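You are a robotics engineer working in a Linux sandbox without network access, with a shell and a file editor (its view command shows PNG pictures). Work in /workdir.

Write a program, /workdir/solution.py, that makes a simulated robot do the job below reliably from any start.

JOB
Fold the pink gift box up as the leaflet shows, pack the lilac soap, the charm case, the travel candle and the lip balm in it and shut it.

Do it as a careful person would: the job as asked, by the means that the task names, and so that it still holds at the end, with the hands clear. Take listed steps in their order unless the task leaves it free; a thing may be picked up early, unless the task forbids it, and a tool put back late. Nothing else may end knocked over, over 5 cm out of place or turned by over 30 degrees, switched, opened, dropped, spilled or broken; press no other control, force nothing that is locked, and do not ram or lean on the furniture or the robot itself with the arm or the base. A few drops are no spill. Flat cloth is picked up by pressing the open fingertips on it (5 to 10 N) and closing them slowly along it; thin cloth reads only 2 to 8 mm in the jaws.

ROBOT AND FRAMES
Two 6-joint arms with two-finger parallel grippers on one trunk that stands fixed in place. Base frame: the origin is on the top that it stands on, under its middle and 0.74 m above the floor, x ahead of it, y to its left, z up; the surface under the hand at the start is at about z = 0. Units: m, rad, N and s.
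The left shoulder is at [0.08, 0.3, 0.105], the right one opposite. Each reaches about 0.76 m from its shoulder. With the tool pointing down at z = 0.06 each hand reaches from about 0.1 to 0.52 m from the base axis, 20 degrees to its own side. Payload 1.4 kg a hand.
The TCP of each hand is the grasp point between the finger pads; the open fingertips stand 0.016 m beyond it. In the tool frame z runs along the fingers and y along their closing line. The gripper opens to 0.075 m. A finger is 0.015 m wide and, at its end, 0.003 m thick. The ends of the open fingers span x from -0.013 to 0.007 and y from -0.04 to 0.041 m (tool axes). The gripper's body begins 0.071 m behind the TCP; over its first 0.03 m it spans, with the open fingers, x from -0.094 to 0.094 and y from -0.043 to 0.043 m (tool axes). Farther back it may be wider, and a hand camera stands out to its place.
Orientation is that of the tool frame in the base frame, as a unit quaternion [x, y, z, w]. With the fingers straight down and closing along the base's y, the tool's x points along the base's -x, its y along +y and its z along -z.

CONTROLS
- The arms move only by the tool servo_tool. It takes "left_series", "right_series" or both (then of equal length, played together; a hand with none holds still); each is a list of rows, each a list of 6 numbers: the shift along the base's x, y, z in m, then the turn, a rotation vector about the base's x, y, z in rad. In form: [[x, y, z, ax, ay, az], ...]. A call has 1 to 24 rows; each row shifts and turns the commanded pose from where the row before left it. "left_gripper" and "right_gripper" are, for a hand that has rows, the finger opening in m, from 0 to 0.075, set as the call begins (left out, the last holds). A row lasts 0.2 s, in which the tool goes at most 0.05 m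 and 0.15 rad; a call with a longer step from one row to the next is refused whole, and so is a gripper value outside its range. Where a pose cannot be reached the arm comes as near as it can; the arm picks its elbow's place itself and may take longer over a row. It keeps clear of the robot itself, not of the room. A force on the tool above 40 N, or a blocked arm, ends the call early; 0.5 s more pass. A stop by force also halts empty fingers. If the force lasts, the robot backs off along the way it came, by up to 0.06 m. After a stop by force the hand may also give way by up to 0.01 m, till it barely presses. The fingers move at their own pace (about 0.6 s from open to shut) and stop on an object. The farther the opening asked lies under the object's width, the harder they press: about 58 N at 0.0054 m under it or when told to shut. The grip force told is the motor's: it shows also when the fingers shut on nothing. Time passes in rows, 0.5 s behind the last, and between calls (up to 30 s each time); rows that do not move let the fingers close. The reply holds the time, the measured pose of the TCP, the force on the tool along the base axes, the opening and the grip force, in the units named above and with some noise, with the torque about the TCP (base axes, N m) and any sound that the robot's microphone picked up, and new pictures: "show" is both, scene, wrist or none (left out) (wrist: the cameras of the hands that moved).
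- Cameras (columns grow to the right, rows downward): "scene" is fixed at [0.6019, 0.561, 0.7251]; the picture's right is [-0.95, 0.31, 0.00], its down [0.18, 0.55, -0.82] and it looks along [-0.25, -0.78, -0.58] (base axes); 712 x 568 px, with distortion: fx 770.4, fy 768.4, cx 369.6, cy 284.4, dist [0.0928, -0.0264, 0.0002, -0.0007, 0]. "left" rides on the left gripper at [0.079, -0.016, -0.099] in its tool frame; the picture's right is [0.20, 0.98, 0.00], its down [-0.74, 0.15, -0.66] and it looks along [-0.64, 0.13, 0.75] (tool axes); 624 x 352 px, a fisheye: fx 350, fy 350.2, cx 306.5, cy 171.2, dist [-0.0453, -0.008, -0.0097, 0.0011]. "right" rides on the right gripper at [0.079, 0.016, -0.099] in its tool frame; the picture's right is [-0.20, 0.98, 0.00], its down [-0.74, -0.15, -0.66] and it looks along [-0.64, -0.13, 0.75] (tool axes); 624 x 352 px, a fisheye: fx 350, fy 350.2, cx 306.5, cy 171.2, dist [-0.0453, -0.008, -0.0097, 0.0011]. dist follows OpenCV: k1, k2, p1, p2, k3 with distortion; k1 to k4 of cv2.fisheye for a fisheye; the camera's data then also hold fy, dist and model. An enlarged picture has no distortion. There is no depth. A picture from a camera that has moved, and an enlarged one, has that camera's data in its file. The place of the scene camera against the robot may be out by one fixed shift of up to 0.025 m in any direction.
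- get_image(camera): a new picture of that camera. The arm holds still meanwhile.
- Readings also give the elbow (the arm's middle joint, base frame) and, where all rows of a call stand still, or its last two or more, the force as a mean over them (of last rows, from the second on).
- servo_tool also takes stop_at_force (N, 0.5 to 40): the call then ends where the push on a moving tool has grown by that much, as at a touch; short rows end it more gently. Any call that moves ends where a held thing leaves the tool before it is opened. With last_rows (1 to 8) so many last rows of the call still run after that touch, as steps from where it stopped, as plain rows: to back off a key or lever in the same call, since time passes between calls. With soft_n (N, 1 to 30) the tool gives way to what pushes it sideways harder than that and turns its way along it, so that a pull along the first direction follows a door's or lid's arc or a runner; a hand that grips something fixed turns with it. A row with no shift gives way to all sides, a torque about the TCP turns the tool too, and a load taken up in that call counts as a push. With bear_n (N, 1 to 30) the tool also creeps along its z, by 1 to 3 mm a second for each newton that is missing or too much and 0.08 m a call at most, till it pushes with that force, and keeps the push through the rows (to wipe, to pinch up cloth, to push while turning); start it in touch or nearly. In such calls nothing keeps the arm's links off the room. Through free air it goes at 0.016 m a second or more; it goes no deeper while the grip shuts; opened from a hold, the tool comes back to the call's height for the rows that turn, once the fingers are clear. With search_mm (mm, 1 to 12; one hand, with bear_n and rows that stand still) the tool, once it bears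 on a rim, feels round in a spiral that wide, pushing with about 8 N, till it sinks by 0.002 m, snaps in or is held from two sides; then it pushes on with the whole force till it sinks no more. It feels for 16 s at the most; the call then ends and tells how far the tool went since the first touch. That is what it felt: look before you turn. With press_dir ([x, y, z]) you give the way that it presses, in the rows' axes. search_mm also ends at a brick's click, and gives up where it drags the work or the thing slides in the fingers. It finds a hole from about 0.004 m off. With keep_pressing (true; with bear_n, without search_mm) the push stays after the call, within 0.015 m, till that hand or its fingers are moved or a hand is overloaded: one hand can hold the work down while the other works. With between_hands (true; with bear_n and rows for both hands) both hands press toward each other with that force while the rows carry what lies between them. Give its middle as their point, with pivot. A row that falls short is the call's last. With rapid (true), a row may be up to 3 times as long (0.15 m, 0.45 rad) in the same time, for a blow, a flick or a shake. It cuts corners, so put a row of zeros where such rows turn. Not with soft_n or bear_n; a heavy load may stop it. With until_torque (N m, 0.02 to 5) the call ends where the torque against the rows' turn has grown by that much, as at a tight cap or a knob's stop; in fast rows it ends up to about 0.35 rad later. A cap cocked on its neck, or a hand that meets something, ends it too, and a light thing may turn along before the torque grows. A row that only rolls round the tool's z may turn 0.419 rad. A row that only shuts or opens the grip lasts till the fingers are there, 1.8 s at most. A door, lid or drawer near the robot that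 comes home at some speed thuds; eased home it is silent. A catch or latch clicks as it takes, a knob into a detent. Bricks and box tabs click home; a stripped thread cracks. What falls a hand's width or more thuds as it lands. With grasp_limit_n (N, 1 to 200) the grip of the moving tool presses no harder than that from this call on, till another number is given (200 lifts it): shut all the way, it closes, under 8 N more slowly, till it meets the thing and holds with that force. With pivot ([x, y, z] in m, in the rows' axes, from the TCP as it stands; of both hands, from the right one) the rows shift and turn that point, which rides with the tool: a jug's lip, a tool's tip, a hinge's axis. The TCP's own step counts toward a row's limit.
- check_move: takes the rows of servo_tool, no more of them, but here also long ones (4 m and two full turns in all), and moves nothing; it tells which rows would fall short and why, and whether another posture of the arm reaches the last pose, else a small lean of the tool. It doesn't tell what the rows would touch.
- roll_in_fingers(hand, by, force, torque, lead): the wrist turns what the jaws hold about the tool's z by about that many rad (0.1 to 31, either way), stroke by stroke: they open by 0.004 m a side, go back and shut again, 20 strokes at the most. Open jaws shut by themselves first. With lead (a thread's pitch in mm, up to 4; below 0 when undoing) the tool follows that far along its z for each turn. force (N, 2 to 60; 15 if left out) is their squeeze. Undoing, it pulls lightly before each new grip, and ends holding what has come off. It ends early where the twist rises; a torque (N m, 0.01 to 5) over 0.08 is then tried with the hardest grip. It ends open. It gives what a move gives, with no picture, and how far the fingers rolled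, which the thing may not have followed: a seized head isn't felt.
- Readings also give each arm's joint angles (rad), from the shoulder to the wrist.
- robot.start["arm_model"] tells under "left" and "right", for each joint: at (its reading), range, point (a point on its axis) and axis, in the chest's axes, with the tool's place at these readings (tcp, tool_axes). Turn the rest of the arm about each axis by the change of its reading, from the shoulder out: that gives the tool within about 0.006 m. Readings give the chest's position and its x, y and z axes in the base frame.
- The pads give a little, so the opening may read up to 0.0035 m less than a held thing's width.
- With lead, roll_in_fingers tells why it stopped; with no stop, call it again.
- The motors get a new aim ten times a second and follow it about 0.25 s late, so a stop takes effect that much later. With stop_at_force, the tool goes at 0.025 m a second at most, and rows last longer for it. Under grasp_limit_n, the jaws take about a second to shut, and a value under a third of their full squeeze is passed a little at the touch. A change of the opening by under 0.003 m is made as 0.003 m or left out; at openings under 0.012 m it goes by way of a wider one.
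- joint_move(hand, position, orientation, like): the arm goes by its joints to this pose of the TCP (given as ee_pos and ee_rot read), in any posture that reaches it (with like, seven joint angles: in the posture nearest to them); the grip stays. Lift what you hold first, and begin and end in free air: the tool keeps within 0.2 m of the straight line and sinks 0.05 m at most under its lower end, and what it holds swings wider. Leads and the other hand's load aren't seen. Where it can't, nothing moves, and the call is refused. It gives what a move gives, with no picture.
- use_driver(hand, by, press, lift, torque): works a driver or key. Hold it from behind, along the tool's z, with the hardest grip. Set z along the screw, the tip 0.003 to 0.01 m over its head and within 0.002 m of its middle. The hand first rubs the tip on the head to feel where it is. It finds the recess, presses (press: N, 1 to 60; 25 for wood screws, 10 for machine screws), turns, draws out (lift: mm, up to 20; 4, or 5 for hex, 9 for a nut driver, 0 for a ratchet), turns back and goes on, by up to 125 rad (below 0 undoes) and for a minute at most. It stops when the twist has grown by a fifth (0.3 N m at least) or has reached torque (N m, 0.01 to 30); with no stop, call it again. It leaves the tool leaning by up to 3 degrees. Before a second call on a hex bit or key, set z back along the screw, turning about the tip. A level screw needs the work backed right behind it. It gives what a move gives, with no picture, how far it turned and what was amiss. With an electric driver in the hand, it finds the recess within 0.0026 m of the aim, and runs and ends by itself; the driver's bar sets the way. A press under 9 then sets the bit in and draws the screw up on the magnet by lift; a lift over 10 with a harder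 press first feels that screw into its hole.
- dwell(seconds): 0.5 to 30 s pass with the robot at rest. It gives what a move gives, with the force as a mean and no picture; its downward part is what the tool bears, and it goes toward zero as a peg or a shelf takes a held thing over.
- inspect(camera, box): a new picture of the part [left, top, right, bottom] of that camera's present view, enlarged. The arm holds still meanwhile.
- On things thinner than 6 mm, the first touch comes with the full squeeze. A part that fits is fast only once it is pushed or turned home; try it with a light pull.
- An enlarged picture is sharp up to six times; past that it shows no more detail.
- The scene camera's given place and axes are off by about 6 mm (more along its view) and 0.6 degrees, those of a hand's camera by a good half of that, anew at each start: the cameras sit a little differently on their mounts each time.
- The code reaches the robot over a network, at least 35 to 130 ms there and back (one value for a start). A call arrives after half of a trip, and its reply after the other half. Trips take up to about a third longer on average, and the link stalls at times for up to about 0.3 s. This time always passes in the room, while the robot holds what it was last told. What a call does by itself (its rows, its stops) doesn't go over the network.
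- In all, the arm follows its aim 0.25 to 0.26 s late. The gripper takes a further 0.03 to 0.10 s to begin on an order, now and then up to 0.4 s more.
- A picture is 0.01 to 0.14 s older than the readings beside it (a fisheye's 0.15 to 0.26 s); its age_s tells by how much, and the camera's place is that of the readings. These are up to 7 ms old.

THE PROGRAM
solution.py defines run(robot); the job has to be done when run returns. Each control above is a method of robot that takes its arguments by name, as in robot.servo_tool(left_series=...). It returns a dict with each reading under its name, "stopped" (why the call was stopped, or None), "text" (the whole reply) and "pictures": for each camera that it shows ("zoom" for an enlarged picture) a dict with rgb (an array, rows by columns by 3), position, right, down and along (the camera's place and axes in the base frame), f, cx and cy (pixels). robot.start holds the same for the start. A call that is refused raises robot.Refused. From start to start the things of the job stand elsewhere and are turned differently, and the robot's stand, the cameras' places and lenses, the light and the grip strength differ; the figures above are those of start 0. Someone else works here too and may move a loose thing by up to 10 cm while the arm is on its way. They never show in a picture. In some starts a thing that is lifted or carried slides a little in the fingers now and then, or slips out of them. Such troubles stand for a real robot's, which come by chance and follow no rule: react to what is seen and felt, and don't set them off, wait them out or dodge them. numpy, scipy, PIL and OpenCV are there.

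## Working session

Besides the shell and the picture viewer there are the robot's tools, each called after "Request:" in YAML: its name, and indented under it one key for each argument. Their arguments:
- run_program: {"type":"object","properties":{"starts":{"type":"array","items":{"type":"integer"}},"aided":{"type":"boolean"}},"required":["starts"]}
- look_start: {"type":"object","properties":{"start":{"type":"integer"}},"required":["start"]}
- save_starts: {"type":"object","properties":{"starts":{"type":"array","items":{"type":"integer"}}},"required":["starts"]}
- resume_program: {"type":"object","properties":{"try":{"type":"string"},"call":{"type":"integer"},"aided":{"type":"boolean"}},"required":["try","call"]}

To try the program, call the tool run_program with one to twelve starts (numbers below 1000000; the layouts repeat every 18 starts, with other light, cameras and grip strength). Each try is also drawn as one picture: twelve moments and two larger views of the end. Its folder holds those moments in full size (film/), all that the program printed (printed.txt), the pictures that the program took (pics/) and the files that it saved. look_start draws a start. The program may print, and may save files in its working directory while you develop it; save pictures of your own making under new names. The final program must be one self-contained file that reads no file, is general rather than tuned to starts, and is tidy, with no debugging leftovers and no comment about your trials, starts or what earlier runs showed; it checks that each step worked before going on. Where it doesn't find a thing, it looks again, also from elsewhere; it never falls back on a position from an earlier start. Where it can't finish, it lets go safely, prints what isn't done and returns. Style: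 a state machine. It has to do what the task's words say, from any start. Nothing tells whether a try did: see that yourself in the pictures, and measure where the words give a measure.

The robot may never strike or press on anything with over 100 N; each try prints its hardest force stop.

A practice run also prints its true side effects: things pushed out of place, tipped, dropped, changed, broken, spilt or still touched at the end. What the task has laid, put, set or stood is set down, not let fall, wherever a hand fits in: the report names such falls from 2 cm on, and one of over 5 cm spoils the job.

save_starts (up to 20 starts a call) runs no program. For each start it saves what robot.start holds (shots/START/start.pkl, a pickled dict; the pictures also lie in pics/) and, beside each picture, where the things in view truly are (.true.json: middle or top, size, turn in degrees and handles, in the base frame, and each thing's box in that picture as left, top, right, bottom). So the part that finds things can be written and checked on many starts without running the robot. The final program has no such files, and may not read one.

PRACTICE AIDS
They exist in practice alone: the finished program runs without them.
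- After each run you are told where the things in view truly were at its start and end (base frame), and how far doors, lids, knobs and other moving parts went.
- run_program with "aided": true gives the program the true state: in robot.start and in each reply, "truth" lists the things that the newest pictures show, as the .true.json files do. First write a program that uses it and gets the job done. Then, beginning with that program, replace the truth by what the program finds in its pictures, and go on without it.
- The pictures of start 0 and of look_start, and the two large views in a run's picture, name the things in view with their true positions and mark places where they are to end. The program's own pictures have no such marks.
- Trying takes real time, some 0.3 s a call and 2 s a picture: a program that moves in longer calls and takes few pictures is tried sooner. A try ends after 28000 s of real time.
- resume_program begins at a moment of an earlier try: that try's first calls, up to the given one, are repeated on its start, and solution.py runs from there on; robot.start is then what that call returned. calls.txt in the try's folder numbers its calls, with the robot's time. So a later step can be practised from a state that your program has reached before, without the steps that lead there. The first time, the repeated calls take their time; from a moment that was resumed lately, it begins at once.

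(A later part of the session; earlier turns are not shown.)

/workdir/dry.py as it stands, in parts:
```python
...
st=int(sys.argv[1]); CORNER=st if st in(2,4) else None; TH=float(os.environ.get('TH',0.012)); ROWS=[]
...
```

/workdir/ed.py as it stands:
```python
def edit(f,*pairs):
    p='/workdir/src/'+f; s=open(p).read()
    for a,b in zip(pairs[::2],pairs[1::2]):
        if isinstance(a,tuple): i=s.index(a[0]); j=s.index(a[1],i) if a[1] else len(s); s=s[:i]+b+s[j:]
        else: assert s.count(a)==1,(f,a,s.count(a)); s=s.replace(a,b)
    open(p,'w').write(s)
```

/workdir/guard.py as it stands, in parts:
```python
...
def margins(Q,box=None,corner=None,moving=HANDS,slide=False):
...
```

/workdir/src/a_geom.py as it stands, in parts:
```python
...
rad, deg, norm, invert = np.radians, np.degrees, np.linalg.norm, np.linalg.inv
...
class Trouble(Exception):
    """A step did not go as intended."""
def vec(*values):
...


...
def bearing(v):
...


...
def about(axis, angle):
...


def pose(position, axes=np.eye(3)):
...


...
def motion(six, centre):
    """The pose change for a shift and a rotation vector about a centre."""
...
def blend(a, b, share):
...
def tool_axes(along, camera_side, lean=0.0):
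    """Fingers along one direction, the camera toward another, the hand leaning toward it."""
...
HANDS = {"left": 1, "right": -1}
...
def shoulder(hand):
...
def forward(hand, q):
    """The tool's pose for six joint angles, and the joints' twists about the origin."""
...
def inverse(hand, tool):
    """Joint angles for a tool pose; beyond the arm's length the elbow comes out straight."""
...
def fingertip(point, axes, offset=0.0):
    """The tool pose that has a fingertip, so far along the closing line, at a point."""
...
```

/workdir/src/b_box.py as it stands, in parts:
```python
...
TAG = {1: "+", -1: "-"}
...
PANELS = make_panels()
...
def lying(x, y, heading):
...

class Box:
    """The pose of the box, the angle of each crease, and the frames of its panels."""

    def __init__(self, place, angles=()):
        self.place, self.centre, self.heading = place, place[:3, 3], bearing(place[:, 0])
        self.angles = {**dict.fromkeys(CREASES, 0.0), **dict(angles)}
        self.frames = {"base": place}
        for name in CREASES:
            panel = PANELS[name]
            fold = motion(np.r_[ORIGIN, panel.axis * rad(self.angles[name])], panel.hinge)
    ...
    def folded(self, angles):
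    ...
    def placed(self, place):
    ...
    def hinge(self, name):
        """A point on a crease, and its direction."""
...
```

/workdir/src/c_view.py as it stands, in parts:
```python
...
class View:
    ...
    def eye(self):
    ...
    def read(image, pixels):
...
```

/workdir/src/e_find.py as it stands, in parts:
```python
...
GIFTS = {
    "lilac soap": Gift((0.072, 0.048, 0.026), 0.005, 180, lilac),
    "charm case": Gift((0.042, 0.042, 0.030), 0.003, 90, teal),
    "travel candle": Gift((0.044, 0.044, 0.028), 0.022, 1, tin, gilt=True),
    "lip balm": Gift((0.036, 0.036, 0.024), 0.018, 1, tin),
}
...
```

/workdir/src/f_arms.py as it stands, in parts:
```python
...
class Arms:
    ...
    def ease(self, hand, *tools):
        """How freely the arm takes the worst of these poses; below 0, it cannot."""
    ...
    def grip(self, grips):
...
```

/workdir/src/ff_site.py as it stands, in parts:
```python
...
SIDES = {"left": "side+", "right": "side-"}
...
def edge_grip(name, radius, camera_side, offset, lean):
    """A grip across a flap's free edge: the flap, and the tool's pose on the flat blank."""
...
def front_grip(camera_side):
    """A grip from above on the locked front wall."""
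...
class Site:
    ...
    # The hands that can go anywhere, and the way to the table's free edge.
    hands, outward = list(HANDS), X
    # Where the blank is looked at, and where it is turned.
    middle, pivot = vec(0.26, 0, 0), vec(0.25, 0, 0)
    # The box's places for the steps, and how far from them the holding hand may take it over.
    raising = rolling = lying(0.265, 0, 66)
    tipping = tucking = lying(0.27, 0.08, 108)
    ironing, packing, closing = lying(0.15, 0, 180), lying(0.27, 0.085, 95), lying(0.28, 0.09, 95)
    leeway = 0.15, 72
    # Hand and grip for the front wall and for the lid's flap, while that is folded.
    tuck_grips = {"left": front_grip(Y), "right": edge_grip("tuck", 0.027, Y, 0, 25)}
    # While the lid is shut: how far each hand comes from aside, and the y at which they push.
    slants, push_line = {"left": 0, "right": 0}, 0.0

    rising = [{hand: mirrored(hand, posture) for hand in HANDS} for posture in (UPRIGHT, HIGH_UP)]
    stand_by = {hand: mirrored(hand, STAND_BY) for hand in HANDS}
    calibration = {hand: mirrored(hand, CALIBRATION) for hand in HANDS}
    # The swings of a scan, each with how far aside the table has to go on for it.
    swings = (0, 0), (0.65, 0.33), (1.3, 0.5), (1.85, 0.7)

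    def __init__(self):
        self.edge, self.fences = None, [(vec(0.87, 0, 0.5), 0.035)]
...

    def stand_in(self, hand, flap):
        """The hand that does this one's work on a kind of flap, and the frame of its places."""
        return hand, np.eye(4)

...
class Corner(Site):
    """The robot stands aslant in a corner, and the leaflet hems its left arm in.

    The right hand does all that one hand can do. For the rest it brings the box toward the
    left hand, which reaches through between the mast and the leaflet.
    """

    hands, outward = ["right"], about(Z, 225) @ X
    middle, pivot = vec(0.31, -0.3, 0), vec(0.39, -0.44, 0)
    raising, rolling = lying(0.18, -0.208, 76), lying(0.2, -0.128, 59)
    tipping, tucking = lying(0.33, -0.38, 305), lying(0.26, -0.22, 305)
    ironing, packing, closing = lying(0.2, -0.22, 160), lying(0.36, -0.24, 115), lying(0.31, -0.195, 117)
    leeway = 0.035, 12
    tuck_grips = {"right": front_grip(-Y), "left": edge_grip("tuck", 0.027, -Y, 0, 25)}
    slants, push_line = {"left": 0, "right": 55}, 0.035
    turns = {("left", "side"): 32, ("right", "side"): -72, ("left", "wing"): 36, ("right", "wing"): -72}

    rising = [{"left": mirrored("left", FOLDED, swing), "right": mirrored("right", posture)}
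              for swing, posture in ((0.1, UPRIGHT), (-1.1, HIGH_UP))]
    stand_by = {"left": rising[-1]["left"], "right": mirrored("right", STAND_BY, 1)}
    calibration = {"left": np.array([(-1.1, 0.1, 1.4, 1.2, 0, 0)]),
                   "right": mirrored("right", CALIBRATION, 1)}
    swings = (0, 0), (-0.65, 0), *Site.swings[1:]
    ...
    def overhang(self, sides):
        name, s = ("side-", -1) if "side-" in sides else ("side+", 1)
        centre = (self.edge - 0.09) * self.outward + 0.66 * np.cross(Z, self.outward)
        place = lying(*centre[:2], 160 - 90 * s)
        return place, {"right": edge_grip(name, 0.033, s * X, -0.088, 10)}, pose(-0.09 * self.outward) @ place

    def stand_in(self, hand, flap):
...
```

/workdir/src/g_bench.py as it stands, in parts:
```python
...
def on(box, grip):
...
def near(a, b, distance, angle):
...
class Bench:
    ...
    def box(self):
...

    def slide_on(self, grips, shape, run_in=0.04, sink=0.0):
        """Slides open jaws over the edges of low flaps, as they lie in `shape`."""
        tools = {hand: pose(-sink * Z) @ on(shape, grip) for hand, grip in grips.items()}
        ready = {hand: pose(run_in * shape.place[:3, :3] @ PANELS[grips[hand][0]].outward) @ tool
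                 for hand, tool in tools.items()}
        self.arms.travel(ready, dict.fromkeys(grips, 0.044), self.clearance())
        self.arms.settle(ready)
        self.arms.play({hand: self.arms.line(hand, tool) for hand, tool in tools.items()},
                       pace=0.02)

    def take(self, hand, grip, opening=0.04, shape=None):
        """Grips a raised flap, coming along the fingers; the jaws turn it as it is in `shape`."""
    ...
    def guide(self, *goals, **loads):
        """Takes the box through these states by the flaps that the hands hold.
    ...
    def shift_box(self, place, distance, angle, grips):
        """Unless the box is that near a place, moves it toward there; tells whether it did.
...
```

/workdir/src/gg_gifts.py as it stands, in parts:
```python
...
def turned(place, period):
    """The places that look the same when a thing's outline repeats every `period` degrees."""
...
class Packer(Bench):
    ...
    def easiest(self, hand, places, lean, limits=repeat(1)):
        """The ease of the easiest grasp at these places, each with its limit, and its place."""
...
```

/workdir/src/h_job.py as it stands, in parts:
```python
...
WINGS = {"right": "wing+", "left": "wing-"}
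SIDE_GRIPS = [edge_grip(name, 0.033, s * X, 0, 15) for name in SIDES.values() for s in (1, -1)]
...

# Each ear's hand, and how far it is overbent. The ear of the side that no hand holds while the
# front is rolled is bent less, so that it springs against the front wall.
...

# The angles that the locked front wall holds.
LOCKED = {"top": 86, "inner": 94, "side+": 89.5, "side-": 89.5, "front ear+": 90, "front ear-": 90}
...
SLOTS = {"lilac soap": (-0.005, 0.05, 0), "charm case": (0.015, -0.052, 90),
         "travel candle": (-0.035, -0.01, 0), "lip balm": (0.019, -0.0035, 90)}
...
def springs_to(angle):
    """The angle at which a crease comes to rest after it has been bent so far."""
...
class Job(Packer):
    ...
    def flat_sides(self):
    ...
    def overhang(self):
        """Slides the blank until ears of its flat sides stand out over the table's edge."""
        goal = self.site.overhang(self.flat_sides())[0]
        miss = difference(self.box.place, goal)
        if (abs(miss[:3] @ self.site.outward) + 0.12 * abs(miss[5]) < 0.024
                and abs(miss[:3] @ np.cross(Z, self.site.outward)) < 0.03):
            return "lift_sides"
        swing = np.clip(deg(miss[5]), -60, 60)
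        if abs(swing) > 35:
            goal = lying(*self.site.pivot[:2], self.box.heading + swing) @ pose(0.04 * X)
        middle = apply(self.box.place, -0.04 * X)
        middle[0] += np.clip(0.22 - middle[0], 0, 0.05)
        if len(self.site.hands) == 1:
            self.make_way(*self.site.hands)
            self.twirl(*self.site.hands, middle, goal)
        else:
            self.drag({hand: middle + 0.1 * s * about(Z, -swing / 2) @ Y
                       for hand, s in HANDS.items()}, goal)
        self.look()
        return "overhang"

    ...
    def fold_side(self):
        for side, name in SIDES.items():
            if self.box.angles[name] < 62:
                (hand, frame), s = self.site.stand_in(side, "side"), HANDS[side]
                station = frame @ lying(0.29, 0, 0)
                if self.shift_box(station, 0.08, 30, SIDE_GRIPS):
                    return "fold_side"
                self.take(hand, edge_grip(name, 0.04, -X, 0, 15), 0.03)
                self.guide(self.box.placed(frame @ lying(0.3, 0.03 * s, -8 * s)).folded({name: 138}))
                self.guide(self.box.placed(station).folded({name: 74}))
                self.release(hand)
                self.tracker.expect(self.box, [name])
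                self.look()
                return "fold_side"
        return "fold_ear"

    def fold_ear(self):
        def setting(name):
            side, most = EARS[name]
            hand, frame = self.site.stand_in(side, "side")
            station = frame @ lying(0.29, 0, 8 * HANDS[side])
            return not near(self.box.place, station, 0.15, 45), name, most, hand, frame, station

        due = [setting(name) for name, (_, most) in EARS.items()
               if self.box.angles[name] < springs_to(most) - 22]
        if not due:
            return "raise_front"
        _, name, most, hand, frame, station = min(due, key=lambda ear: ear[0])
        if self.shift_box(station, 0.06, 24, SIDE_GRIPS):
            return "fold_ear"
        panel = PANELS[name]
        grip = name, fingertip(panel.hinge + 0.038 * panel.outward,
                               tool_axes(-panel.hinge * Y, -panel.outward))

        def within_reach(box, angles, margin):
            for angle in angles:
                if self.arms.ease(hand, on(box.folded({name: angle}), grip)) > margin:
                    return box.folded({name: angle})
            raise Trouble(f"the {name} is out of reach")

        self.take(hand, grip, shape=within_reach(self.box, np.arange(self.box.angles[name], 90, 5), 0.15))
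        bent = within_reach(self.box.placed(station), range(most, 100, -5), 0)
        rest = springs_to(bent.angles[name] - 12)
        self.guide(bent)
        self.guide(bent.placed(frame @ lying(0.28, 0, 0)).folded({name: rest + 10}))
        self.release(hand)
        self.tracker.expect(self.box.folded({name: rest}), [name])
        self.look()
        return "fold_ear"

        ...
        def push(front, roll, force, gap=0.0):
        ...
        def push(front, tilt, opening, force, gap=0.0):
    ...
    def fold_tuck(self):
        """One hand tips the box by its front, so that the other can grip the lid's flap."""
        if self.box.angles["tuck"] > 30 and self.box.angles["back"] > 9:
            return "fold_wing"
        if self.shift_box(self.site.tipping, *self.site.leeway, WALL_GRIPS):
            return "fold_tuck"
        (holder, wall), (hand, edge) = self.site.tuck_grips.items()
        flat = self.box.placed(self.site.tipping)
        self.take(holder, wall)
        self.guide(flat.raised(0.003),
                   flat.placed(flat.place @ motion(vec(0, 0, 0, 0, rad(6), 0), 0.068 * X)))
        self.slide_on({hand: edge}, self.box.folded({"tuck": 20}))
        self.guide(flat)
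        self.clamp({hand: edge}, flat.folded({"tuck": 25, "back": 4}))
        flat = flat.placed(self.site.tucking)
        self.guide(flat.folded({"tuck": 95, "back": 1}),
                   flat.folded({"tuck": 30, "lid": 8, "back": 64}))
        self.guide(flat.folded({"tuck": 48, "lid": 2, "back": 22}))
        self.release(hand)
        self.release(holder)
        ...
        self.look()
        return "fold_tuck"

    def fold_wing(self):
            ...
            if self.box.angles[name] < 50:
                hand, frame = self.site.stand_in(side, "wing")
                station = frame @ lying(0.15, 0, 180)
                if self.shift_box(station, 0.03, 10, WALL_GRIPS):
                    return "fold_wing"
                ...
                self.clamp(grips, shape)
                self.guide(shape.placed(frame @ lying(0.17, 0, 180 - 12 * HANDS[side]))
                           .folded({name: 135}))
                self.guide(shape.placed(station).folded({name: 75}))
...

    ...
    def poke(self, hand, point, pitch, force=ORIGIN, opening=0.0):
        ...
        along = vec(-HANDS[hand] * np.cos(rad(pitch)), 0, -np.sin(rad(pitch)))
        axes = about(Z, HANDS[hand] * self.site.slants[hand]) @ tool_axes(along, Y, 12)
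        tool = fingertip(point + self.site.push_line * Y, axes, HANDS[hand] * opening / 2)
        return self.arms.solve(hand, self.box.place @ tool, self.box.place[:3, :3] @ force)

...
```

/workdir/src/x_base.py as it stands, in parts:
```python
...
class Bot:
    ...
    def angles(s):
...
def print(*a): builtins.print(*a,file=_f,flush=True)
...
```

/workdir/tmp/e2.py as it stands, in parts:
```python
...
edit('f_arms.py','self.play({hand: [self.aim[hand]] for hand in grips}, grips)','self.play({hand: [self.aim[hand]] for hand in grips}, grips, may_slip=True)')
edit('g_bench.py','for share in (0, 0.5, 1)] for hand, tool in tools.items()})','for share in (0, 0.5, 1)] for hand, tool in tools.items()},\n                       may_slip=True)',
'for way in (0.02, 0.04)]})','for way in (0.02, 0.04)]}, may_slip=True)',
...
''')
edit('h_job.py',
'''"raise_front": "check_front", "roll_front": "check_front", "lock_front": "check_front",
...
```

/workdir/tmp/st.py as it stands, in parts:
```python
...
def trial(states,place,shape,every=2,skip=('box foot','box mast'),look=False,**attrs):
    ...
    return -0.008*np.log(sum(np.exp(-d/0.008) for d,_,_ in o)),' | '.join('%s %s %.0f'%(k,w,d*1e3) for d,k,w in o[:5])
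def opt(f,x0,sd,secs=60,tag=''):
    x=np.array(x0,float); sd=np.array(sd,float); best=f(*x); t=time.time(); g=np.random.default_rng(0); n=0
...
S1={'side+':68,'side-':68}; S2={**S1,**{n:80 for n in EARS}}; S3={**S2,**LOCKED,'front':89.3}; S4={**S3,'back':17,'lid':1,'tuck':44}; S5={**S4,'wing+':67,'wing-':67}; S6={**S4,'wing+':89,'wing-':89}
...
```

```bash
cd /workdir && python3 - <<'E'
s=open('/workdir/tmp/st.py').read()
s=s.replace("def opt(",'''def keys(*L):
    m={}
    for i,(box,T,*sl) in enumerate(L):
        for k,d in margins({h:inverse(h,t) for h,t in T.items()},box,CORNER,list(T),bool(sl)).items():
            d=0.03+d/4 if k in('box foot','box mast') else d+.005*k.endswith('slack')
            if d<m.get(k,(9,))[0]: m[k]=(d,i)
        for h,t in T.items():
            e=norm(forward(h,inverse(h,t))[0][:3,3]-t[:3,3])
            if e>1e-4: m['far%d'%i]=(-.05-e,i)
    o=sorted((d,k,w) for k,(d,w) in m.items())
    return -0.008*np.log(sum(np.exp(-d/0.008) for d,_,_ in o)),' | '.join('%s %s %.0f'%(k,w,d*1e3) for d,k,w in o[:6])
def opt(''')
open('/workdir/tmp/st.py','w').write(s)
E
cat > tmp/q3.txt <<'E'
def f(x,y,h,l,x2,y2,h2):
    e=edge_grip("tuck", 0.027, B*Y, 0, np.clip(l,-20,30)); w=W
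    A=Box(lying(x,y,h),S3); C=Box(lying(x2,y2,h2),S3); t=A.placed(A.place @ motion(vec(0, 0, 0, 0, rad(6), 0), 0.068 * X)).folded({'tuck':20})
    k=lambda b,o=np.eye(4):(b,dict(left=o@on(b,e),right=on(b,w)))
    r=keys((*k(t,pose(-.04*t.place[:3,0])),1),k(A.folded({'tuck':25,'back':4})),k(Box(blend(A.place,C.place,.5),S3).folded({'tuck':60})),k(C.folded({"tuck": 95, "back": 1})),k(C.folded({"tuck": TK, "lid": 8, "back": 64})),k(C.folded({"tuck": 48, "lid": 2, "back": 22})))
    return r[0]-.03*norm(A.centre-C.centre),r[1]
for TK in(30,5):
  for n,W in (('f+',front_grip(Y)),('f-',front_grip(-Y))):
    for x2 in ((.25,-.33,250),(.26,-.2,300),(.3,-.12,350)):
        opt(f,(.33,-.42,290,10*B,*x2),(.03,.03,10,15,.03,.03,10),8,'B%d TK%d %s'%(B,TK,n))
E
( (echo B=1; cat tmp/q3.txt) | python3 tmp/st.py 4 > tmp/o4.txt &  (echo B=-1; cat tmp/q3.txt) | python3 tmp/st.py 4 > tmp/o2.txt; wait); cat tmp/o4.txt tmp/o2.txt | cut -c1-210
```

```text
B1 TK30 f+ 498 [0.164, -0.575, 256.151, -128.462, 0.038, -0.158, 244.008] -41 r room 2 -24 | l room 3 -11 | arms body-foot 1 -8 | l slack 4 -8 | r slack 2 -7 | box edge 0 10
B1 TK30 f+ 496 [0.222, -0.508, 280.292, 40.031, 0.296, -0.172, 358.219] -10 arms body-upper 4 6 | r slack 3 12 | l mast 2 24 | r table 0 26 | l room 3 29 | box foot 0 30
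B1 TK30 f+ 455 [0.263, -0.465, 295.28, 31.312, 0.296, -0.173, 358.735] -9 arms body-upper 4 5 | r slack 3 14 | l mast 2 22 | arms body-foot 2 22 | r table 0 26 | l room 3 30
B1 TK30 f- 544 [0.185, -0.219, 318.072, -111.688, 0.23, -0.199, 260.308] -40 l room 2 -30 | l slack 5 -25 | l mast 1 -25 | r room 2 -24 | box leaf 3 -21 | box mast 1 23
B1 TK30 f- 565 [0.292, -0.43, 285.246, 36.821, 0.287, -0.177, 345.951] 3 arms body-fore 4 17 | r table 0 26 | l slack 4 28 | box foot 2 30 | l table 0 31 | l room 2 33
B1 TK30 f- 564 [0.33, -0.395, 298.174, 35.566, 0.282, -0.178, 345.322] 4 arms body-fore 4 17 | r table 0 26 | l slack 4 30 | box foot 2 30 | l mast 5 30 | l table 0 31
B1 TK5 f+ 568 [0.311, -0.441, 299.252, -74.41, 0.125, -0.35, 255.149] -52 r slack 3 -41 | r room 3 -35 | arms wrist-upper 4 -27 | arms body-foot 1 -25 | l slack 4 -4 | l mast 0 2
B1 TK5 f+ 559 [0.294, -0.464, 292.973, 34.773, 0.304, -0.255, 336.759] -9 r slack 3 3 | arms body-upper 4 3 | r table 0 26 | arms body-foot 2 28 | box foot 2 30 | l table 0 31
B1 TK5 f+ 562 [0.33, -0.409, 307.096, 38.822, 0.301, -0.209, 347.256] -10 r slack 3 3 | arms body-upper 4 4 | l room 0 24 | l mast 0 25 | r table 0 26 | arms body-foot 2 27
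B1 TK5 f- 583 [0.346, -0.383, 285.782, -42.199, 0.267, -0.306, 270.183] 11 r table 0 26 | l slack 4 28 | box leaf 3 28 | r room 3 29 | l table 0 30 | l leaf cam 0 44
B1 TK5 f- 567 [0.346, -0.381, 302.116, 35.576, 0.312, -0.261, 320.347] 16 r table 0 26 | box foot 3 30 | l table 0 31 | l room 0 44 | arms body-upper 4 54 | l slack 4 57
B1 TK5 f- 558 [0.356, -0.371, 302.822, 32.306, 0.35, -0.244, 318.209] 16 r table 0 26 | l table 0 31 | box foot 3 35 | l room 0 46 | l slack 4 46 | l leaf cam 1 49
B-1 TK30 f+ 503 [0.266, -0.404, 289.98, -31.996, 0.266, -0.232, 325.336] -62 l slack 5 -53 | r slack 3 -49 | arms cam-fore 4 16 | r table 0 26 | l room 3 26 | box foot 0 30
B-1 TK30 f+ 489 [0.298, -0.474, 300.502, -50.262, 0.342, -0.188, 332.618] -60 r slack 3 -46 | l slack 5 -46 | arms cam-fore 4 8 | r leaf cam 3 13 | box leaf 3 14 | r table 0 26
B-1 TK30 f+ 501 [0.297, -0.447, 310.271, -69.188, 0.379, -0.16, 336.957] -59 l slack 5 -44 | r slack 3 -42 | r leaf cam 3 -30 | box leaf 3 -29 | arms cam-fore 4 -2 | arms cam-foot 1 23
B-1 TK30 f- 543 [0.243, -0.446, 281.206, 70.196, 0.202, -0.207, 244.072] -17 r room 3 -3 | box leaf 3 -2 | l slack 4 8 | l leaf body 5 25 | r table 0 26 | box foot 0 30
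B-1 TK30 f- 560 [0.289, -0.345, 293.901, -84.273, 0.254, -0.094, 320.188] -12 l slack 4 -3 | l room 2 22 | box mast 3 24 | r table 0 26 | box leaf 3 27 | box foot 1 30
B-1 TK30 f- 561 [0.334, -0.281, 306.746, -108.063, 0.242, -0.085, 319.013] -10 l slack 5 -2 | l room 3 16 | box mast 3 21 | r table 0 26 | l table 0 30 | box leaf 3 31
B-1 TK5 f+ 563 [0.257, -0.422, 296.522, -50.365, 0.252, -0.329, 312.561] -14 r slack 3 -7 | arms cam-upper 4 -1 | l slack 5 2 | arms cam-foot 3 25 | l room 0 26 | r table 0 26
B-1 TK5 f+ 555 [0.329, -0.46, 292.357, -108.63, 0.378, -0.278, 326.434] -23 r slack 3 -13 | l slack 5 -9 | arms cam-upper 4 12 | r table 0 26 | l table 0 30 | box foot 2 38
B-1 TK5 f+ 557 [0.308, -0.441, 304.873, -86.642, 0.279, -0.323, 316.067] -17 r slack 3 -7 | l slack 4 -5 | arms cam-upper 4 1 | r table 0 26 | box foot 0 30 | l table 0 30
B-1 TK5 f- 574 [0.272, -0.433, 271.806, 32.106, 0.266, -0.282, 276.056] 8 box leaf 3 24 | l slack 4 24 | r table 0 26 | r room 3 27 | l table 0 31 | box foot 2 40
B-1 TK5 f- 562 [0.379, -0.342, 308.847, -116.895, 0.357, -0.25, 316.813] 17 r table 0 26 | l table 0 30 | box foot 3 37 | l slack 4 44 | l room 0 47 | box leaf 3 49
B-1 TK5 f- 556 [0.382, -0.342, 308.452, -112.954, 0.359, -0.256, 317.375] 17 r table 0 26 | l table 0 30 | box foot 3 37 | l slack 4 40 | l room 0 50 | box leaf 3 53
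```

```bash
cd /workdir && python3 - <<'E'
from ed import edit
edit('h_job.py',('''
        def within_reach(box, angles, margin):''','''        rest = springs_to(bent'''),
'''        self.take(hand, grip, shape=self.reachable(
            hand, grip, self.box, np.arange(self.box.angles[name], 90, 5), 0.15))
        bent = self.reachable(hand, grip, self.box.placed(station), range(most, 100, -5), 0)
''','''        self.guide(flat.folded({"tuck": 95, "back": 1}),
                   flat.folded({"tuck": 30, "lid": 8, "back": 64}))
''','''        lifted = self.reachable(hand, edge, flat.folded({"lid": 8, "back": 64}), range(30, -10, -5), 0)
        self.guide(flat.folded({"tuck": 95, "back": 1}), lifted)
''')
edit('g_bench.py','''    def slide_on(''','''    def reachable(self, hand, grip, box, angles, margin):
        """The box with the gripped flap at the first of these angles that the hand can follow."""
        for angle in angles:
            if self.arms.ease(hand, on(box.folded({grip[0]: angle}), grip)) > margin:
                return box.folded({grip[0]: angle})
        raise Trouble(f"the {grip[0]} is out of reach")

    def slide_on(''')
edit('ff_site.py','lying(0.33, -0.38, 305), lying(0.26, -0.22, 305)','lying(0.355, -0.372, 303), lying(0.335, -0.252, 319)',
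 '"left": edge_grip("tuck", 0.027, -Y, 0, 25)','"left": edge_grip("tuck", 0.027, Y, 0, 25)')
E
./mkdev; cat > tmp/q3.txt <<'E'
def f(x,y,h,a,b,p):
    r=trial(['raise_lid','tuck_in','press_home'],lying(x,y,h),S6,every=3,closing=lying(x,y,h),slants=dict(left=np.clip(a,-12,12),right=b),push_line=np.clip(p,-.03,.03))
    return r[0]-.0002*b,r[1]
for x0 in X0: opt(f,x0,(.03,.03,10,6,10,.015),100,'close')
E
( (echo 'X0=[(.287,-.086,133,0,43,.02),(.22,-.06,105,0,30,0)]'; cat tmp/q3.txt) | python3 tmp/st.py 4 > tmp/o4.txt &  (echo 'X0=[(.23,-.13,85,0,30,0),(.2,-.02,125,0,40,0)]'; cat tmp/q3.txt) | python3 tmp/st.py 4 > tmp/o2.txt; wait); cat tmp/o4.txt tmp/o2.txt | cut -c1-250
```

```text
close 435 [0.241, -0.086, 119.679, -2.444, 26.25, -0.011] 11 slack r4 poke 23 | l leaf body f/lead 29 | l room f/lead 29 | box leaf f/clamp 31 | r room f/tuck_in 40
close 414 [0.221, -0.063, 120.464, 0.774, 24.796, -0.033] 12 l leaf body f/lead 26 | l room f/lead 29 | box leaf f/clamp 32 | slack l3 poke 32 | arms cam-cam f/tuck_in 40
close 420 [0.217, -0.074, 117.883, 0.095, 21.486, -0.028] 14 slack r4 poke 26 | l leaf body f/lead 31 | l room f/lead 32 | l wall f/lead 38 | r room f/release 38
close 432 [0.213, -0.061, 120.948, -8.454, 22.915, -0.017] 12 l room f/lead 27 | l leaf body f/lead 28 | slack l3 poke 29 | box leaf f/clamp 38 | l wall f/lead 39
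```

```bash
cd /workdir && python3 - <<'E'
from ed import edit
edit('h_job.py','''        axes = about(Z, HANDS[hand] * self.site.slants[hand]) @ tool_axes(along, Y, 12)
        tool = fingertip(point + self.site.push_line * Y, axes, HANDS[hand] * opening / 2)
''','''        axes = about(Z, self.site.slants[hand]) @ tool_axes(along, Y, 12)
        tool = fingertip(point, axes, HANDS[hand] * opening / 2)
''')
edit('ff_site.py','''    # While the lid is shut: how far each hand comes from aside, and the y at which they push.
    slants, push_line = {"left": 0, "right": 0}, 0.0
''','''    # How far each hand is turned aside while the lid is shut.
    slants = {"left": 0, "right": 0}
''','''slants, push_line = {"left": 0, "right": 55}, 0.035''','''slants = {"left": 0, "right": -24}''',
'lying(0.2, -0.22, 160), lying(0.36, -0.24, 115), lying(0.31, -0.195, 117)','lying(0.17, -0.12, 150), lying(0.225, -0.085, 119), lying(0.225, -0.08, 119)',
('        centre = (self.edge - 0.09)','    def stand_in'),'''        middle = (self.edge - 0.078) * self.outward + 0.64 * np.cross(Z, self.outward)
        place = lying(*middle[:2], 172 - 90 * s) @ pose(0.02 * X)
        grips = {"right": edge_grip(name, 0.033, s * X, -0.088, 5)}
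        return place, grips, pose(-0.06 * self.outward) @ place

''')
E
./mkdev; cat > tmp/q3.txt <<'E'
C=Corner
print(trial(['raise_lid','tuck_in','press_home'],C.closing,S6))
print(trial(['fold_tuck'],C.tipping,S3))
print(trial(['raise_front','roll_front','pinch_front','lock_front'],C.raising,S2))
j=G['JOB']
for sides,sh in ((['side-'],{}),(['side+'],{'side-':42})): print(trial(['lift_sides'],j.site.overhang(sides)[0],sh))
for P in (C.packing,lying(.28,-.16,119),lying(.33,-.2,119)):
  for n in GIFTS: print(n,[round(float(j.easiest('right',turned(P@lying(*SLOTS[n]),180),l)[0]),2) for l in (0,12,26,33,40)],end=' ')
  print()
if st==4:
  for side,name in SIDES.items():
    for a in range(-150,130,15):
        T={**C.turns,(side,'side'):a}; c=Corner(); c.turns=T; fr=c.stand_in(side,'side')[1]; P=fr@lying(.29,0,0); s=HANDS[side]
        if not -50<bearing(P[:3,3]-shoulder('right'))<70: continue
        r=trial(['fold_side'],P,{**S1,name:42},turns=T); P=fr@lying(.29,0,8*s)
        r2=trial(['fold_ear']*2,P,{**S2,'front ear'+name[-1]:0,'back ear'+name[-1]:0},turns=T)
        print(name,a,P[:2,3].round(2),'%.0f'%(r[0]*1e3),str(r[1])[:70],'|| %.0f'%(r2[0]*1e3),str(r2[1])[:70])
  for side,name in WINGS.items():
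    for a in range(-150,130,15):
        T={**C.turns,(side,'wing'):a}; c=Corner(); c.turns=T; fr=c.stand_in(side,'wing')[1]; P=fr@lying(.15,0,180)
        if not -60<bearing(P[:3,3]-shoulder('right'))<80: continue
        r=trial(['fold_wing'],P,{**S5,name:0},turns=T); print(name,a,P[:2,3].round(2),'%.0f'%(r[0]*1e3),str(r[1])[:130])
E
python3 tmp/st.py 4 < tmp/q3.txt; python3 tmp/st.py 2 < tmp/q3.txt
```

```text
(np.float64(-0.0007465332813123753), 'l room raise_/lead 4 | r room tuck_i/release 8 | slack r4 poke 20 | box leaf raise_/clamp 39 | l leaf body raise_/lead 46')
(np.float64(0.016041082500218337), 'slack l0 guide 19 | l table fold_t/slide_on 29 | box foot fold_t/release 34 | arms body-fore fold_t/guide 56 | l leaf cam fold_t/clamp 57')
(np.float64(-0.00383612814440139), 'arms body-body pinch_/pinch -1 | r room pinch_/hold_side 14 | l leaf body roll_f/roll_front 16 | l room pinch_/pinch 19 | l table raise_/slide_on 23')
(np.float64(0.039611431871842996), 'box park lift_s/release 41 | box foot lift_s/clamp 59 | l room lift_s/pose_arms 61 | r table lift_s/slide_on 72 | box edge lift_s/clamp 78')
(np.float64(0.03209282804040163), 'box edge lift_s/clamp 38 | r table lift_s/slide_on 40 | box park lift_s/release 52 | box foot lift_s/clamp 59 | l room lift_s/pose_arms 61')
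lilac soap [0.39, 0.43, 0.41, 0.37, 0.28] charm case [0.07, 0.23, 0.42, 0.47, 0.46] travel candle [0.39, 0.42, 0.38, 0.33, 0.19] lip balm [0.37, 0.55, 0.46, 0.34, 0.23] 
lilac soap [0.37, 0.34, 0.14, -0.01, -0.17] charm case [0.17, 0.33, 0.51, 0.36, 0.22] travel candle [0.4, 0.37, 0.25, 0.12, -0.02] lip balm [0.38, 0.44, 0.17, 0.01, -0.12] 
lilac soap [0.39, 0.39, 0.32, 0.2, 0.04] charm case [0.12, 0.28, 0.47, 0.52, 0.41] travel candle [0.38, 0.41, 0.39, 0.35, 0.24] lip balm [0.36, 0.57, 0.32, 0.16, 0.03] 
side+ 15 [ 0.36 -0.53] -5 box park fold_s/clamp -4 | slack r4 guide 15 | box foot fold_s/guide 4 || -4 box park fold_e/clamp -4 | r room fold_e/clamp 39 | box foot fold_e/cl
side+ 30 [ 0.41 -0.44] -1 box park fold_s/clamp 0 | slack r4 guide 15 | box foot fold_s/guide 45 || -3 box park fold_e/clamp -3 | r leaf body fold_e/move 46 | r room fold_e/
side+ 45 [ 0.43 -0.35] -14 box leaf fold_s/guide -11 | box park fold_s/clamp -2 | slack r4 guide  || -3 box park fold_e/clamp 1 | box leaf fold_e/clamp 7 | r leaf body fold_e
side+ 60 [ 0.43 -0.25] -58 box leaf fold_s/guide -58 | slack r4 guide 15 | r leaf body fold_s/gui || -57 box leaf fold_e/clamp -57 | r leaf body fold_e/move 15 | slack r6 trav
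side+ 75 [ 0.41 -0.16] -112 box leaf fold_s/clamp -112 | r leaf body fold_s/guide -3 | slack r4 gu || -187 ('the front ear+ is out of reach', [(np.float64(0.8191732949111974), '
side+ 90 [ 0.36 -0.07] -116 box leaf fold_s/clamp -116 | r leaf body fold_s/guide -7 | slack r4 gu || -187 ('the front ear+ is out of reach', [(np.float64(0.819173294911197), 'r
side+ 105 [ 0.29 -0.  ] -70 box leaf fold_s/clamp -70 | r room fold_s/move -7 | r mast fold_s/clam || -70 box leaf fold_e/clamp -69 | arms body-wrist fold_e/guide -52 | r room 
side+ 120 [0.2  0.05] -46 r room fold_s/clamp -45 | arms body-wrist fold_s/guide -23 | box leaf  || -191 ('the front ear+ is out of reach', [(np.float64(0.8229112358448707), '
side- -90 [ 0.36 -0.53] 14 slack r4 guide 15 | box foot fold_s/guide 51 | r room fold_s/move 54 | || 11 slack r6 guide 11 | r room fold_e/travel 49 | box park fold_e/clamp 60
side- -75 [ 0.41 -0.44] -3 box park fold_s/clamp -2 | slack r4 guide 15 | box leaf fold_s/clamp 3 || -1 box park fold_e/clamp 1 | slack r6 guide 11 | box leaf fold_e/clamp 21
side- -60 [ 0.43 -0.35] -6 box park fold_s/clamp -0 | box leaf fold_s/clamp 1 | slack r4 guide 15 || -21 box leaf fold_e/clamp -20 | box park fold_e/clamp -3 | slack r6 guide 
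side- -45 [ 0.43 -0.25] -15 box leaf fold_s/clamp -13 | box park fold_s/clamp -4 | slack r4 guide  || -36 box leaf fold_e/clamp -36 | box park fold_e/clamp -4 | slack r6 guide 
side- -30 [ 0.41 -0.16] -57 box leaf fold_s/clamp -57 | slack r4 guide 15 | r leaf wrist fold_s/gu || -59 box leaf fold_e/clamp -59 | slack r6 guide 11 | r room fold_e/travel 4
side- -15 [ 0.36 -0.07] -110 box leaf fold_s/clamp -110 | r leaf body fold_s/guide -2 | slack r4 gu || -105 box leaf fold_e/clamp -105 | slack r6 guide 11 | r leaf body fold_e/gu
side- 0 [0.29 0.  ] -117 box leaf fold_s/clamp -117 | r leaf body fold_s/guide -7 | slack r4 gu || -187 ('the front ear- is out of reach', [(np.float64(0.819173294911197), 'r
side- 15 [0.2  0.05] -70 box leaf fold_s/guide -70 | arms body-wrist fold_s/guide -10 | arms bo || -187 ('the front ear- is out of reach', [(np.float64(0.819173294911197), 'r
wing+ -120 [ 0.27 -0.53] 10 r table fold_w/slide_on 16 | r room fold_w/slide_on 20 | box edge fold_w/guide 25 | slack r4 guide 35 | box foot fold_w/guide 59
wing+ -105 [ 0.33 -0.46] 2 r table fold_w/slide_on 3 | r room fold_w/slide_on 22 | slack r4 guide 35 | l room fold_w/pose_arms 61 | box foot fold_w/guide 64
wing+ -90 [ 0.36 -0.39] 2 r table fold_w/slide_on 3 | r room fold_w/slide_on 30 | box park fold_w/guide 31 | slack r4 guide 35 | l room fold_w/pose_arms 61
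wing+ -75 [ 0.37 -0.31] -3 box park fold_w/guide 2 | r table fold_w/slide_on 3 | slack r4 guide 35 | r room fold_w/slide_on 43 | l room fold_w/pose_arms 61
wing+ -60 [ 0.36 -0.23] -2 r table fold_w/slide_on 3 | box park fold_w/guide 5 | box leaf fold_w/clamp 29 | slack r4 guide 35 | r room fold_w/slide_on 57
wing+ -45 [ 0.34 -0.15] -14 box leaf fold_w/guide -13 | r table fold_w/slide_on 3 | slack r4 guide 35 | r leaf wrist fold_w/guide 36 | box park fold_w/guide 4
wing+ -30 [ 0.29 -0.09] -68 box leaf fold_w/guide -68 | r leaf body fold_w/guide -5 | r table fold_w/slide_on 3 | slack r4 guide 35 | box foot fold_w/clamp 58
wing+ -15 [ 0.22 -0.03] -86 box leaf fold_w/guide -86 | r leaf body fold_w/guide -32 | r table fold_w/slide_on 3 | slack r4 guide 35 | box foot fold_w/clamp 5
wing+ 0 [0.15 0.  ] -69 box leaf fold_w/guide -69 | r leaf body fold_w/guide -31 | r table fold_w/slide_on 3 | arms body-fore fold_w/guide 29 | slack r4 g
wing- 15 [ 0.22 -0.57] 2 r table fold_w/slide_on 3 | slack r4 guide 35 | box park fold_w/guide 42 | box foot fold_w/clamp 56 | box edge fold_w/clamp 60
wing- 30 [ 0.29 -0.51] -2 r table fold_w/slide_on 3 | box park fold_w/guide 5 | slack r4 guide 35 | box foot fold_w/clamp 58 | l room fold_w/pose_arms 61
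wing- 45 [ 0.34 -0.45] -2 r table fold_w/slide_on 3 | box park fold_w/guide 4 | slack r4 guide 35 | l room fold_w/pose_arms 61 | box leaf fold_w/guide 62
wing- 60 [ 0.36 -0.37] -3 r table fold_w/slide_on 3 | box leaf fold_w/guide 5 | r leaf body fold_w/guide 18 | box park fold_w/guide 32 | slack r4 guide 35
wing- 75 [ 0.37 -0.29] -58 box leaf fold_w/guide -58 | r leaf body fold_w/guide -23 | r table fold_w/slide_on 3 | slack r4 guide 35 | r room fold_w/slide_on 
wing- 90 [ 0.36 -0.21] -81 box leaf fold_w/guide -81 | r leaf body fold_w/guide -35 | r table fold_w/slide_on 3 | r room fold_w/slide_on 3 | r mast fold_w/sl
wing- 105 [ 0.33 -0.14] -76 box leaf fold_w/guide -76 | r room fold_w/slide_on -37 | r leaf body fold_w/guide -18 | r mast fold_w/slide_on -10 | r table fold_
wing- 120 [ 0.27 -0.07] -57 r room fold_w/guide -57 | box leaf fold_w/guide -26 | r mast fold_w/guide -2 | arms body-wrist fold_w/guide -0 | r table fold_w/sl
(np.float64(-0.0006716717721690982), 'l room raise_/lead 4 | r room tuck_i/release 8 | slack r4 poke 20 | arms cam-cam tuck_i/tuck_in 47 | box foot raise_/clamp 50')
(np.float64(0.016103664790283922), 'slack l0 guide 19 | l table fold_t/slide_on 29 | box foot fold_t/release 34 | arms body-fore fold_t/guide 56 | l room fold_t/travel 59')
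(np.float64(-0.003133552893799771), 'arms body-body pinch_/pinch -1 | r room pinch_/hold_side 14 | l room pinch_/pinch 19 | l table raise_/slide_on 23 | box foot raise_/clamp 30')
(np.float64(0.0007582028109122736), 'box park lift_s/release 1 | l room lift_s/pose_arms 61 | box foot lift_s/clamp 68 | r table lift_s/slide_on 68 | box edge lift_s/clamp 81')
(np.float64(0.011455308619610118), 'box park lift_s/release 12 | r table lift_s/slide_on 37 | box edge lift_s/clamp 41 | l room lift_s/pose_arms 61 | r room lift_s/slide_on 65')
lilac soap [0.39, 0.43, 0.41, 0.37, 0.28] charm case [0.32, 0.56, 0.73, 0.61, 0.47] travel candle [0.39, 0.42, 0.38, 0.33, 0.19] lip balm [0.37, 0.56, 0.46, 0.34, 0.23] 
lilac soap [0.37, 0.34, 0.14, -0.01, -0.17] charm case [0.34, 0.58, 0.51, 0.36, 0.22] travel candle [0.4, 0.37, 0.25, 0.12, -0.02] lip balm [0.38, 0.44, 0.17, 0.01, -0.12] 
lilac soap [0.39, 0.39, 0.32, 0.2, 0.04] charm case [0.3, 0.56, 0.68, 0.54, 0.41] travel candle [0.38, 0.41, 0.39, 0.35, 0.24] lip balm [0.36, 0.57, 0.32, 0.16, 0.03] 
```

```bash
cd /workdir && python3 - <<'E'
from ed import edit
edit('b_box.py','''class Box:
''','''def moved(place, x, y=0.0, angle=0.0):
    """A place that is shifted and turned from another, in that one's axes."""
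    return place @ pose((x, y, 0), about(Z, angle))


class Box:
''')
edit('h_job.py','''                (hand, frame), s = self.site.stand_in(side, "side"), HANDS[side]
                station = frame @ lying(0.29, 0, 0)
''','''                (hand, station), s = self.site.folding[name], HANDS[side]
''','frame @ lying(0.3, 0.03 * s, -8 * s)','moved(station, 0.01, 0.03 * s, -8 * s)',
('        def setting(name):','        if self.shift_box(station, 0.06'),
'''        def setting(name):
            hand, station = self.site.folding[PANELS[name].parent]
            return hand, moved(station, 0, 0, 8 * np.sign(PANELS[name].hinge[1])), moved(station, -0.01)

        due = [name for name, most in EARS.items() if self.box.angles[name] < springs_to(most) - 22]
        if not due:
            return "raise_front"
        name = min(due, key=lambda ear: not near(self.box.place, setting(ear)[1], 0.15, 45))
        hand, station, home = setting(name)
''','range(most, 100, -5)','range(EARS[name], 100, -5)','frame @ lying(0.28, 0, 0)','home',
'''                hand, frame = self.site.stand_in(side, "wing")
                station = frame @ lying(0.15, 0, 180)
''','''                hand, station = self.site.folding[name]
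''','''frame @ lying(0.17, 0, 180 - 12 * HANDS[side]))
                           .folded''','''moved(station, -0.02, 0, -12 * HANDS[side])).folded''',
("# Each ear's hand","# The angles that the locked"),'''# How far each ear is overbent. The ear of the side that no hand holds while the front is
# rolled is bent less, so that it springs against the front wall.
EARS = {"back ear+": 175, "front ear+": 135, "back ear-": 175, "front ear-": 175}

''',
'''        swing = np.clip(deg(miss[5]), -60, 60)
''','''        walls = [grip for grip in SIDE_GRIPS if grip[0] not in self.flat_sides()]
        if walls:
            self.shift_box(goal, 0, 0, walls)
            return "overhang"
        swing = np.clip(deg(miss[5]), -60, 60)
''')
s=open('src/ff_site.py').read()
import re
s=re.sub(r'    def stand_in\(self.*?\n\n','',s,flags=re.S)
s=re.sub(r'    turns = .*\n','''    folding = {"side+": ("right", lying(0.38, -0.45, 28)), "side-": ("right", lying(0.37, -0.5, -85)),
               "wing+": ("right", lying(0.36, -0.39, 90)), "wing-": ("right", lying(0.34, -0.45, 225))}
''',s)
s=s.replace('''    leeway = 0.15, 72
''','''    leeway = 0.15, 72
    # The hand that folds each flap, and the box's place for that.
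    folding = {"side+": ("left", lying(0.29, 0, 0)), "side-": ("right", lying(0.29, 0, 0)),
               "wing+": ("right", ironing), "wing-": ("left", ironing)}
''').replace('0.64 * np.cross','0.62 * np.cross')
open('src/ff_site.py','w').write(s)
E
./mkdev; cat > tmp/q3.txt <<'E'
C=Corner; EDGE=.219
def both(a,b): return -0.008*np.log(np.exp(-a[0]/.008)+np.exp(-b[0]/.008)),str(a[1])[:100]+' || '+str(b[1])[:100]
name='side'+TAG[S]
def f(*x):
    P=lying(*x); T={**C.folding,name:('right',P)}
    return both(trial(['fold_side'],P,{**S1,name:42},3,folding=T),trial(['fold_ear']*2,P,{**S2,'front ear'+name[-1]:0,'back ear'+name[-1]:0},3,folding=T))
b=Box(C.folding[name][1]); opt(f,(*b.centre[:2],b.heading),(.02,.02,8),60,name)
name='wing'+TAG[S]
f=lambda *x:trial(['fold_wing'],lying(*x),{**S5,name:0},folding={**C.folding,name:('right',lying(*x))})
b=Box(C.folding[name][1]); HULL[:]=(0,0,-.2); opt(f,(*b.centre[:2],b.heading),(.02,.02,8),30,name)
f=lambda x,y,h: trial(['crease_wings'],lying(x,y,h),S5,ironing=lying(x,y,h),skip=('box mast',))
for x0 in (((.2,-.22,170),(.16,-.08,140)) if S>0 else ((.2,-.25,200),)): opt(f,x0,(.03,.03,10),30,'iron')
def f(x,y,h,b):
    r=trial(['raise_lid','tuck_in','press_home'],lying(x,y,h),S6,every=1,closing=lying(x,y,h),slants=dict(left=0,right=-b))
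    return r[0]-.0001*b,r[1]
if S<0: opt(f,(.235,-.085,119,24),(.012,.012,5,6),70,'close')
E
( (echo 'S=1'; cat tmp/q3.txt) | python3 tmp/st.py 4 > tmp/o4.txt &  (echo 'S=-1'; cat tmp/q3.txt) | python3 tmp/st.py 4 > tmp/o2.txt; wait); cat tmp/o4.txt tmp/o2.txt | cut -c1-260
```

```text
side+ 229 [0.377, -0.436, 28.146] 15 box park f/clamp 28 | r room f/travel 35 | slack r4 guide 35 | box foot f/guide 36 | l room f/pose_a || r room f/move 27 | box park f/clamp 28 | slack r6 travel 33 | box foot f/grip 42 | r leaf body f/cla
wing+ 328 [0.34, -0.467, 89.51] 54 l room fold_w/pose_arms 61 | box foot fold_w/guide 66 | box edge fold_w/guide 70 | box park fold_w/guide 71 | slack r5 travel 77
iron 509 [0.193, -0.261, 184.902] 17 box foot crease/rise 23 | l leaf body crease/rise 24 | arms body-body crease/rise 40 | slack l0 crease_wings 41 | box leaf crease/rise 70
iron 529 [0.154, -0.071, 142.176] 18 r room crease/crease_wings 25 | l leaf body crease/crease_wings 26 | arms body-body crease/rise 40 | box mast crease/rise 42 | box foot crease/rise 44
side- 217 [0.332, -0.541, -85.296] 21 box foot f/guide 41 | box edge f/guide 46 | r room f/move 50 | slack r4 guide 51 | l room f/pose_arm || slack r6 travel 23 | r room f/travel 49 | box foot f/grip 54 | l room f/pose_arms 61 | box edge f/cl
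wing- 281 [0.268, -0.453, -147.774] 37 box foot fold_w/clamp 47 | box park fold_w/guide 47 | slack r5 travel 48 | r room fold_w/slide_on 53 | l room fold_w/pose_arms 61
iron 471 [0.21, -0.299, 194.919] 17 l leaf body crease/rise 25 | box foot crease/rise 25 | slack r4 travel 31 | arms body-body crease/rise 39 | box leaf crease/rise 74
close 186 [0.249, -0.08, 120.417, 27.044] 9 l room f/lead 22 | box leaf f/clamp 22 | slack l4 travel 25 | r room f/release 29 | l leaf body f/lead 31
```

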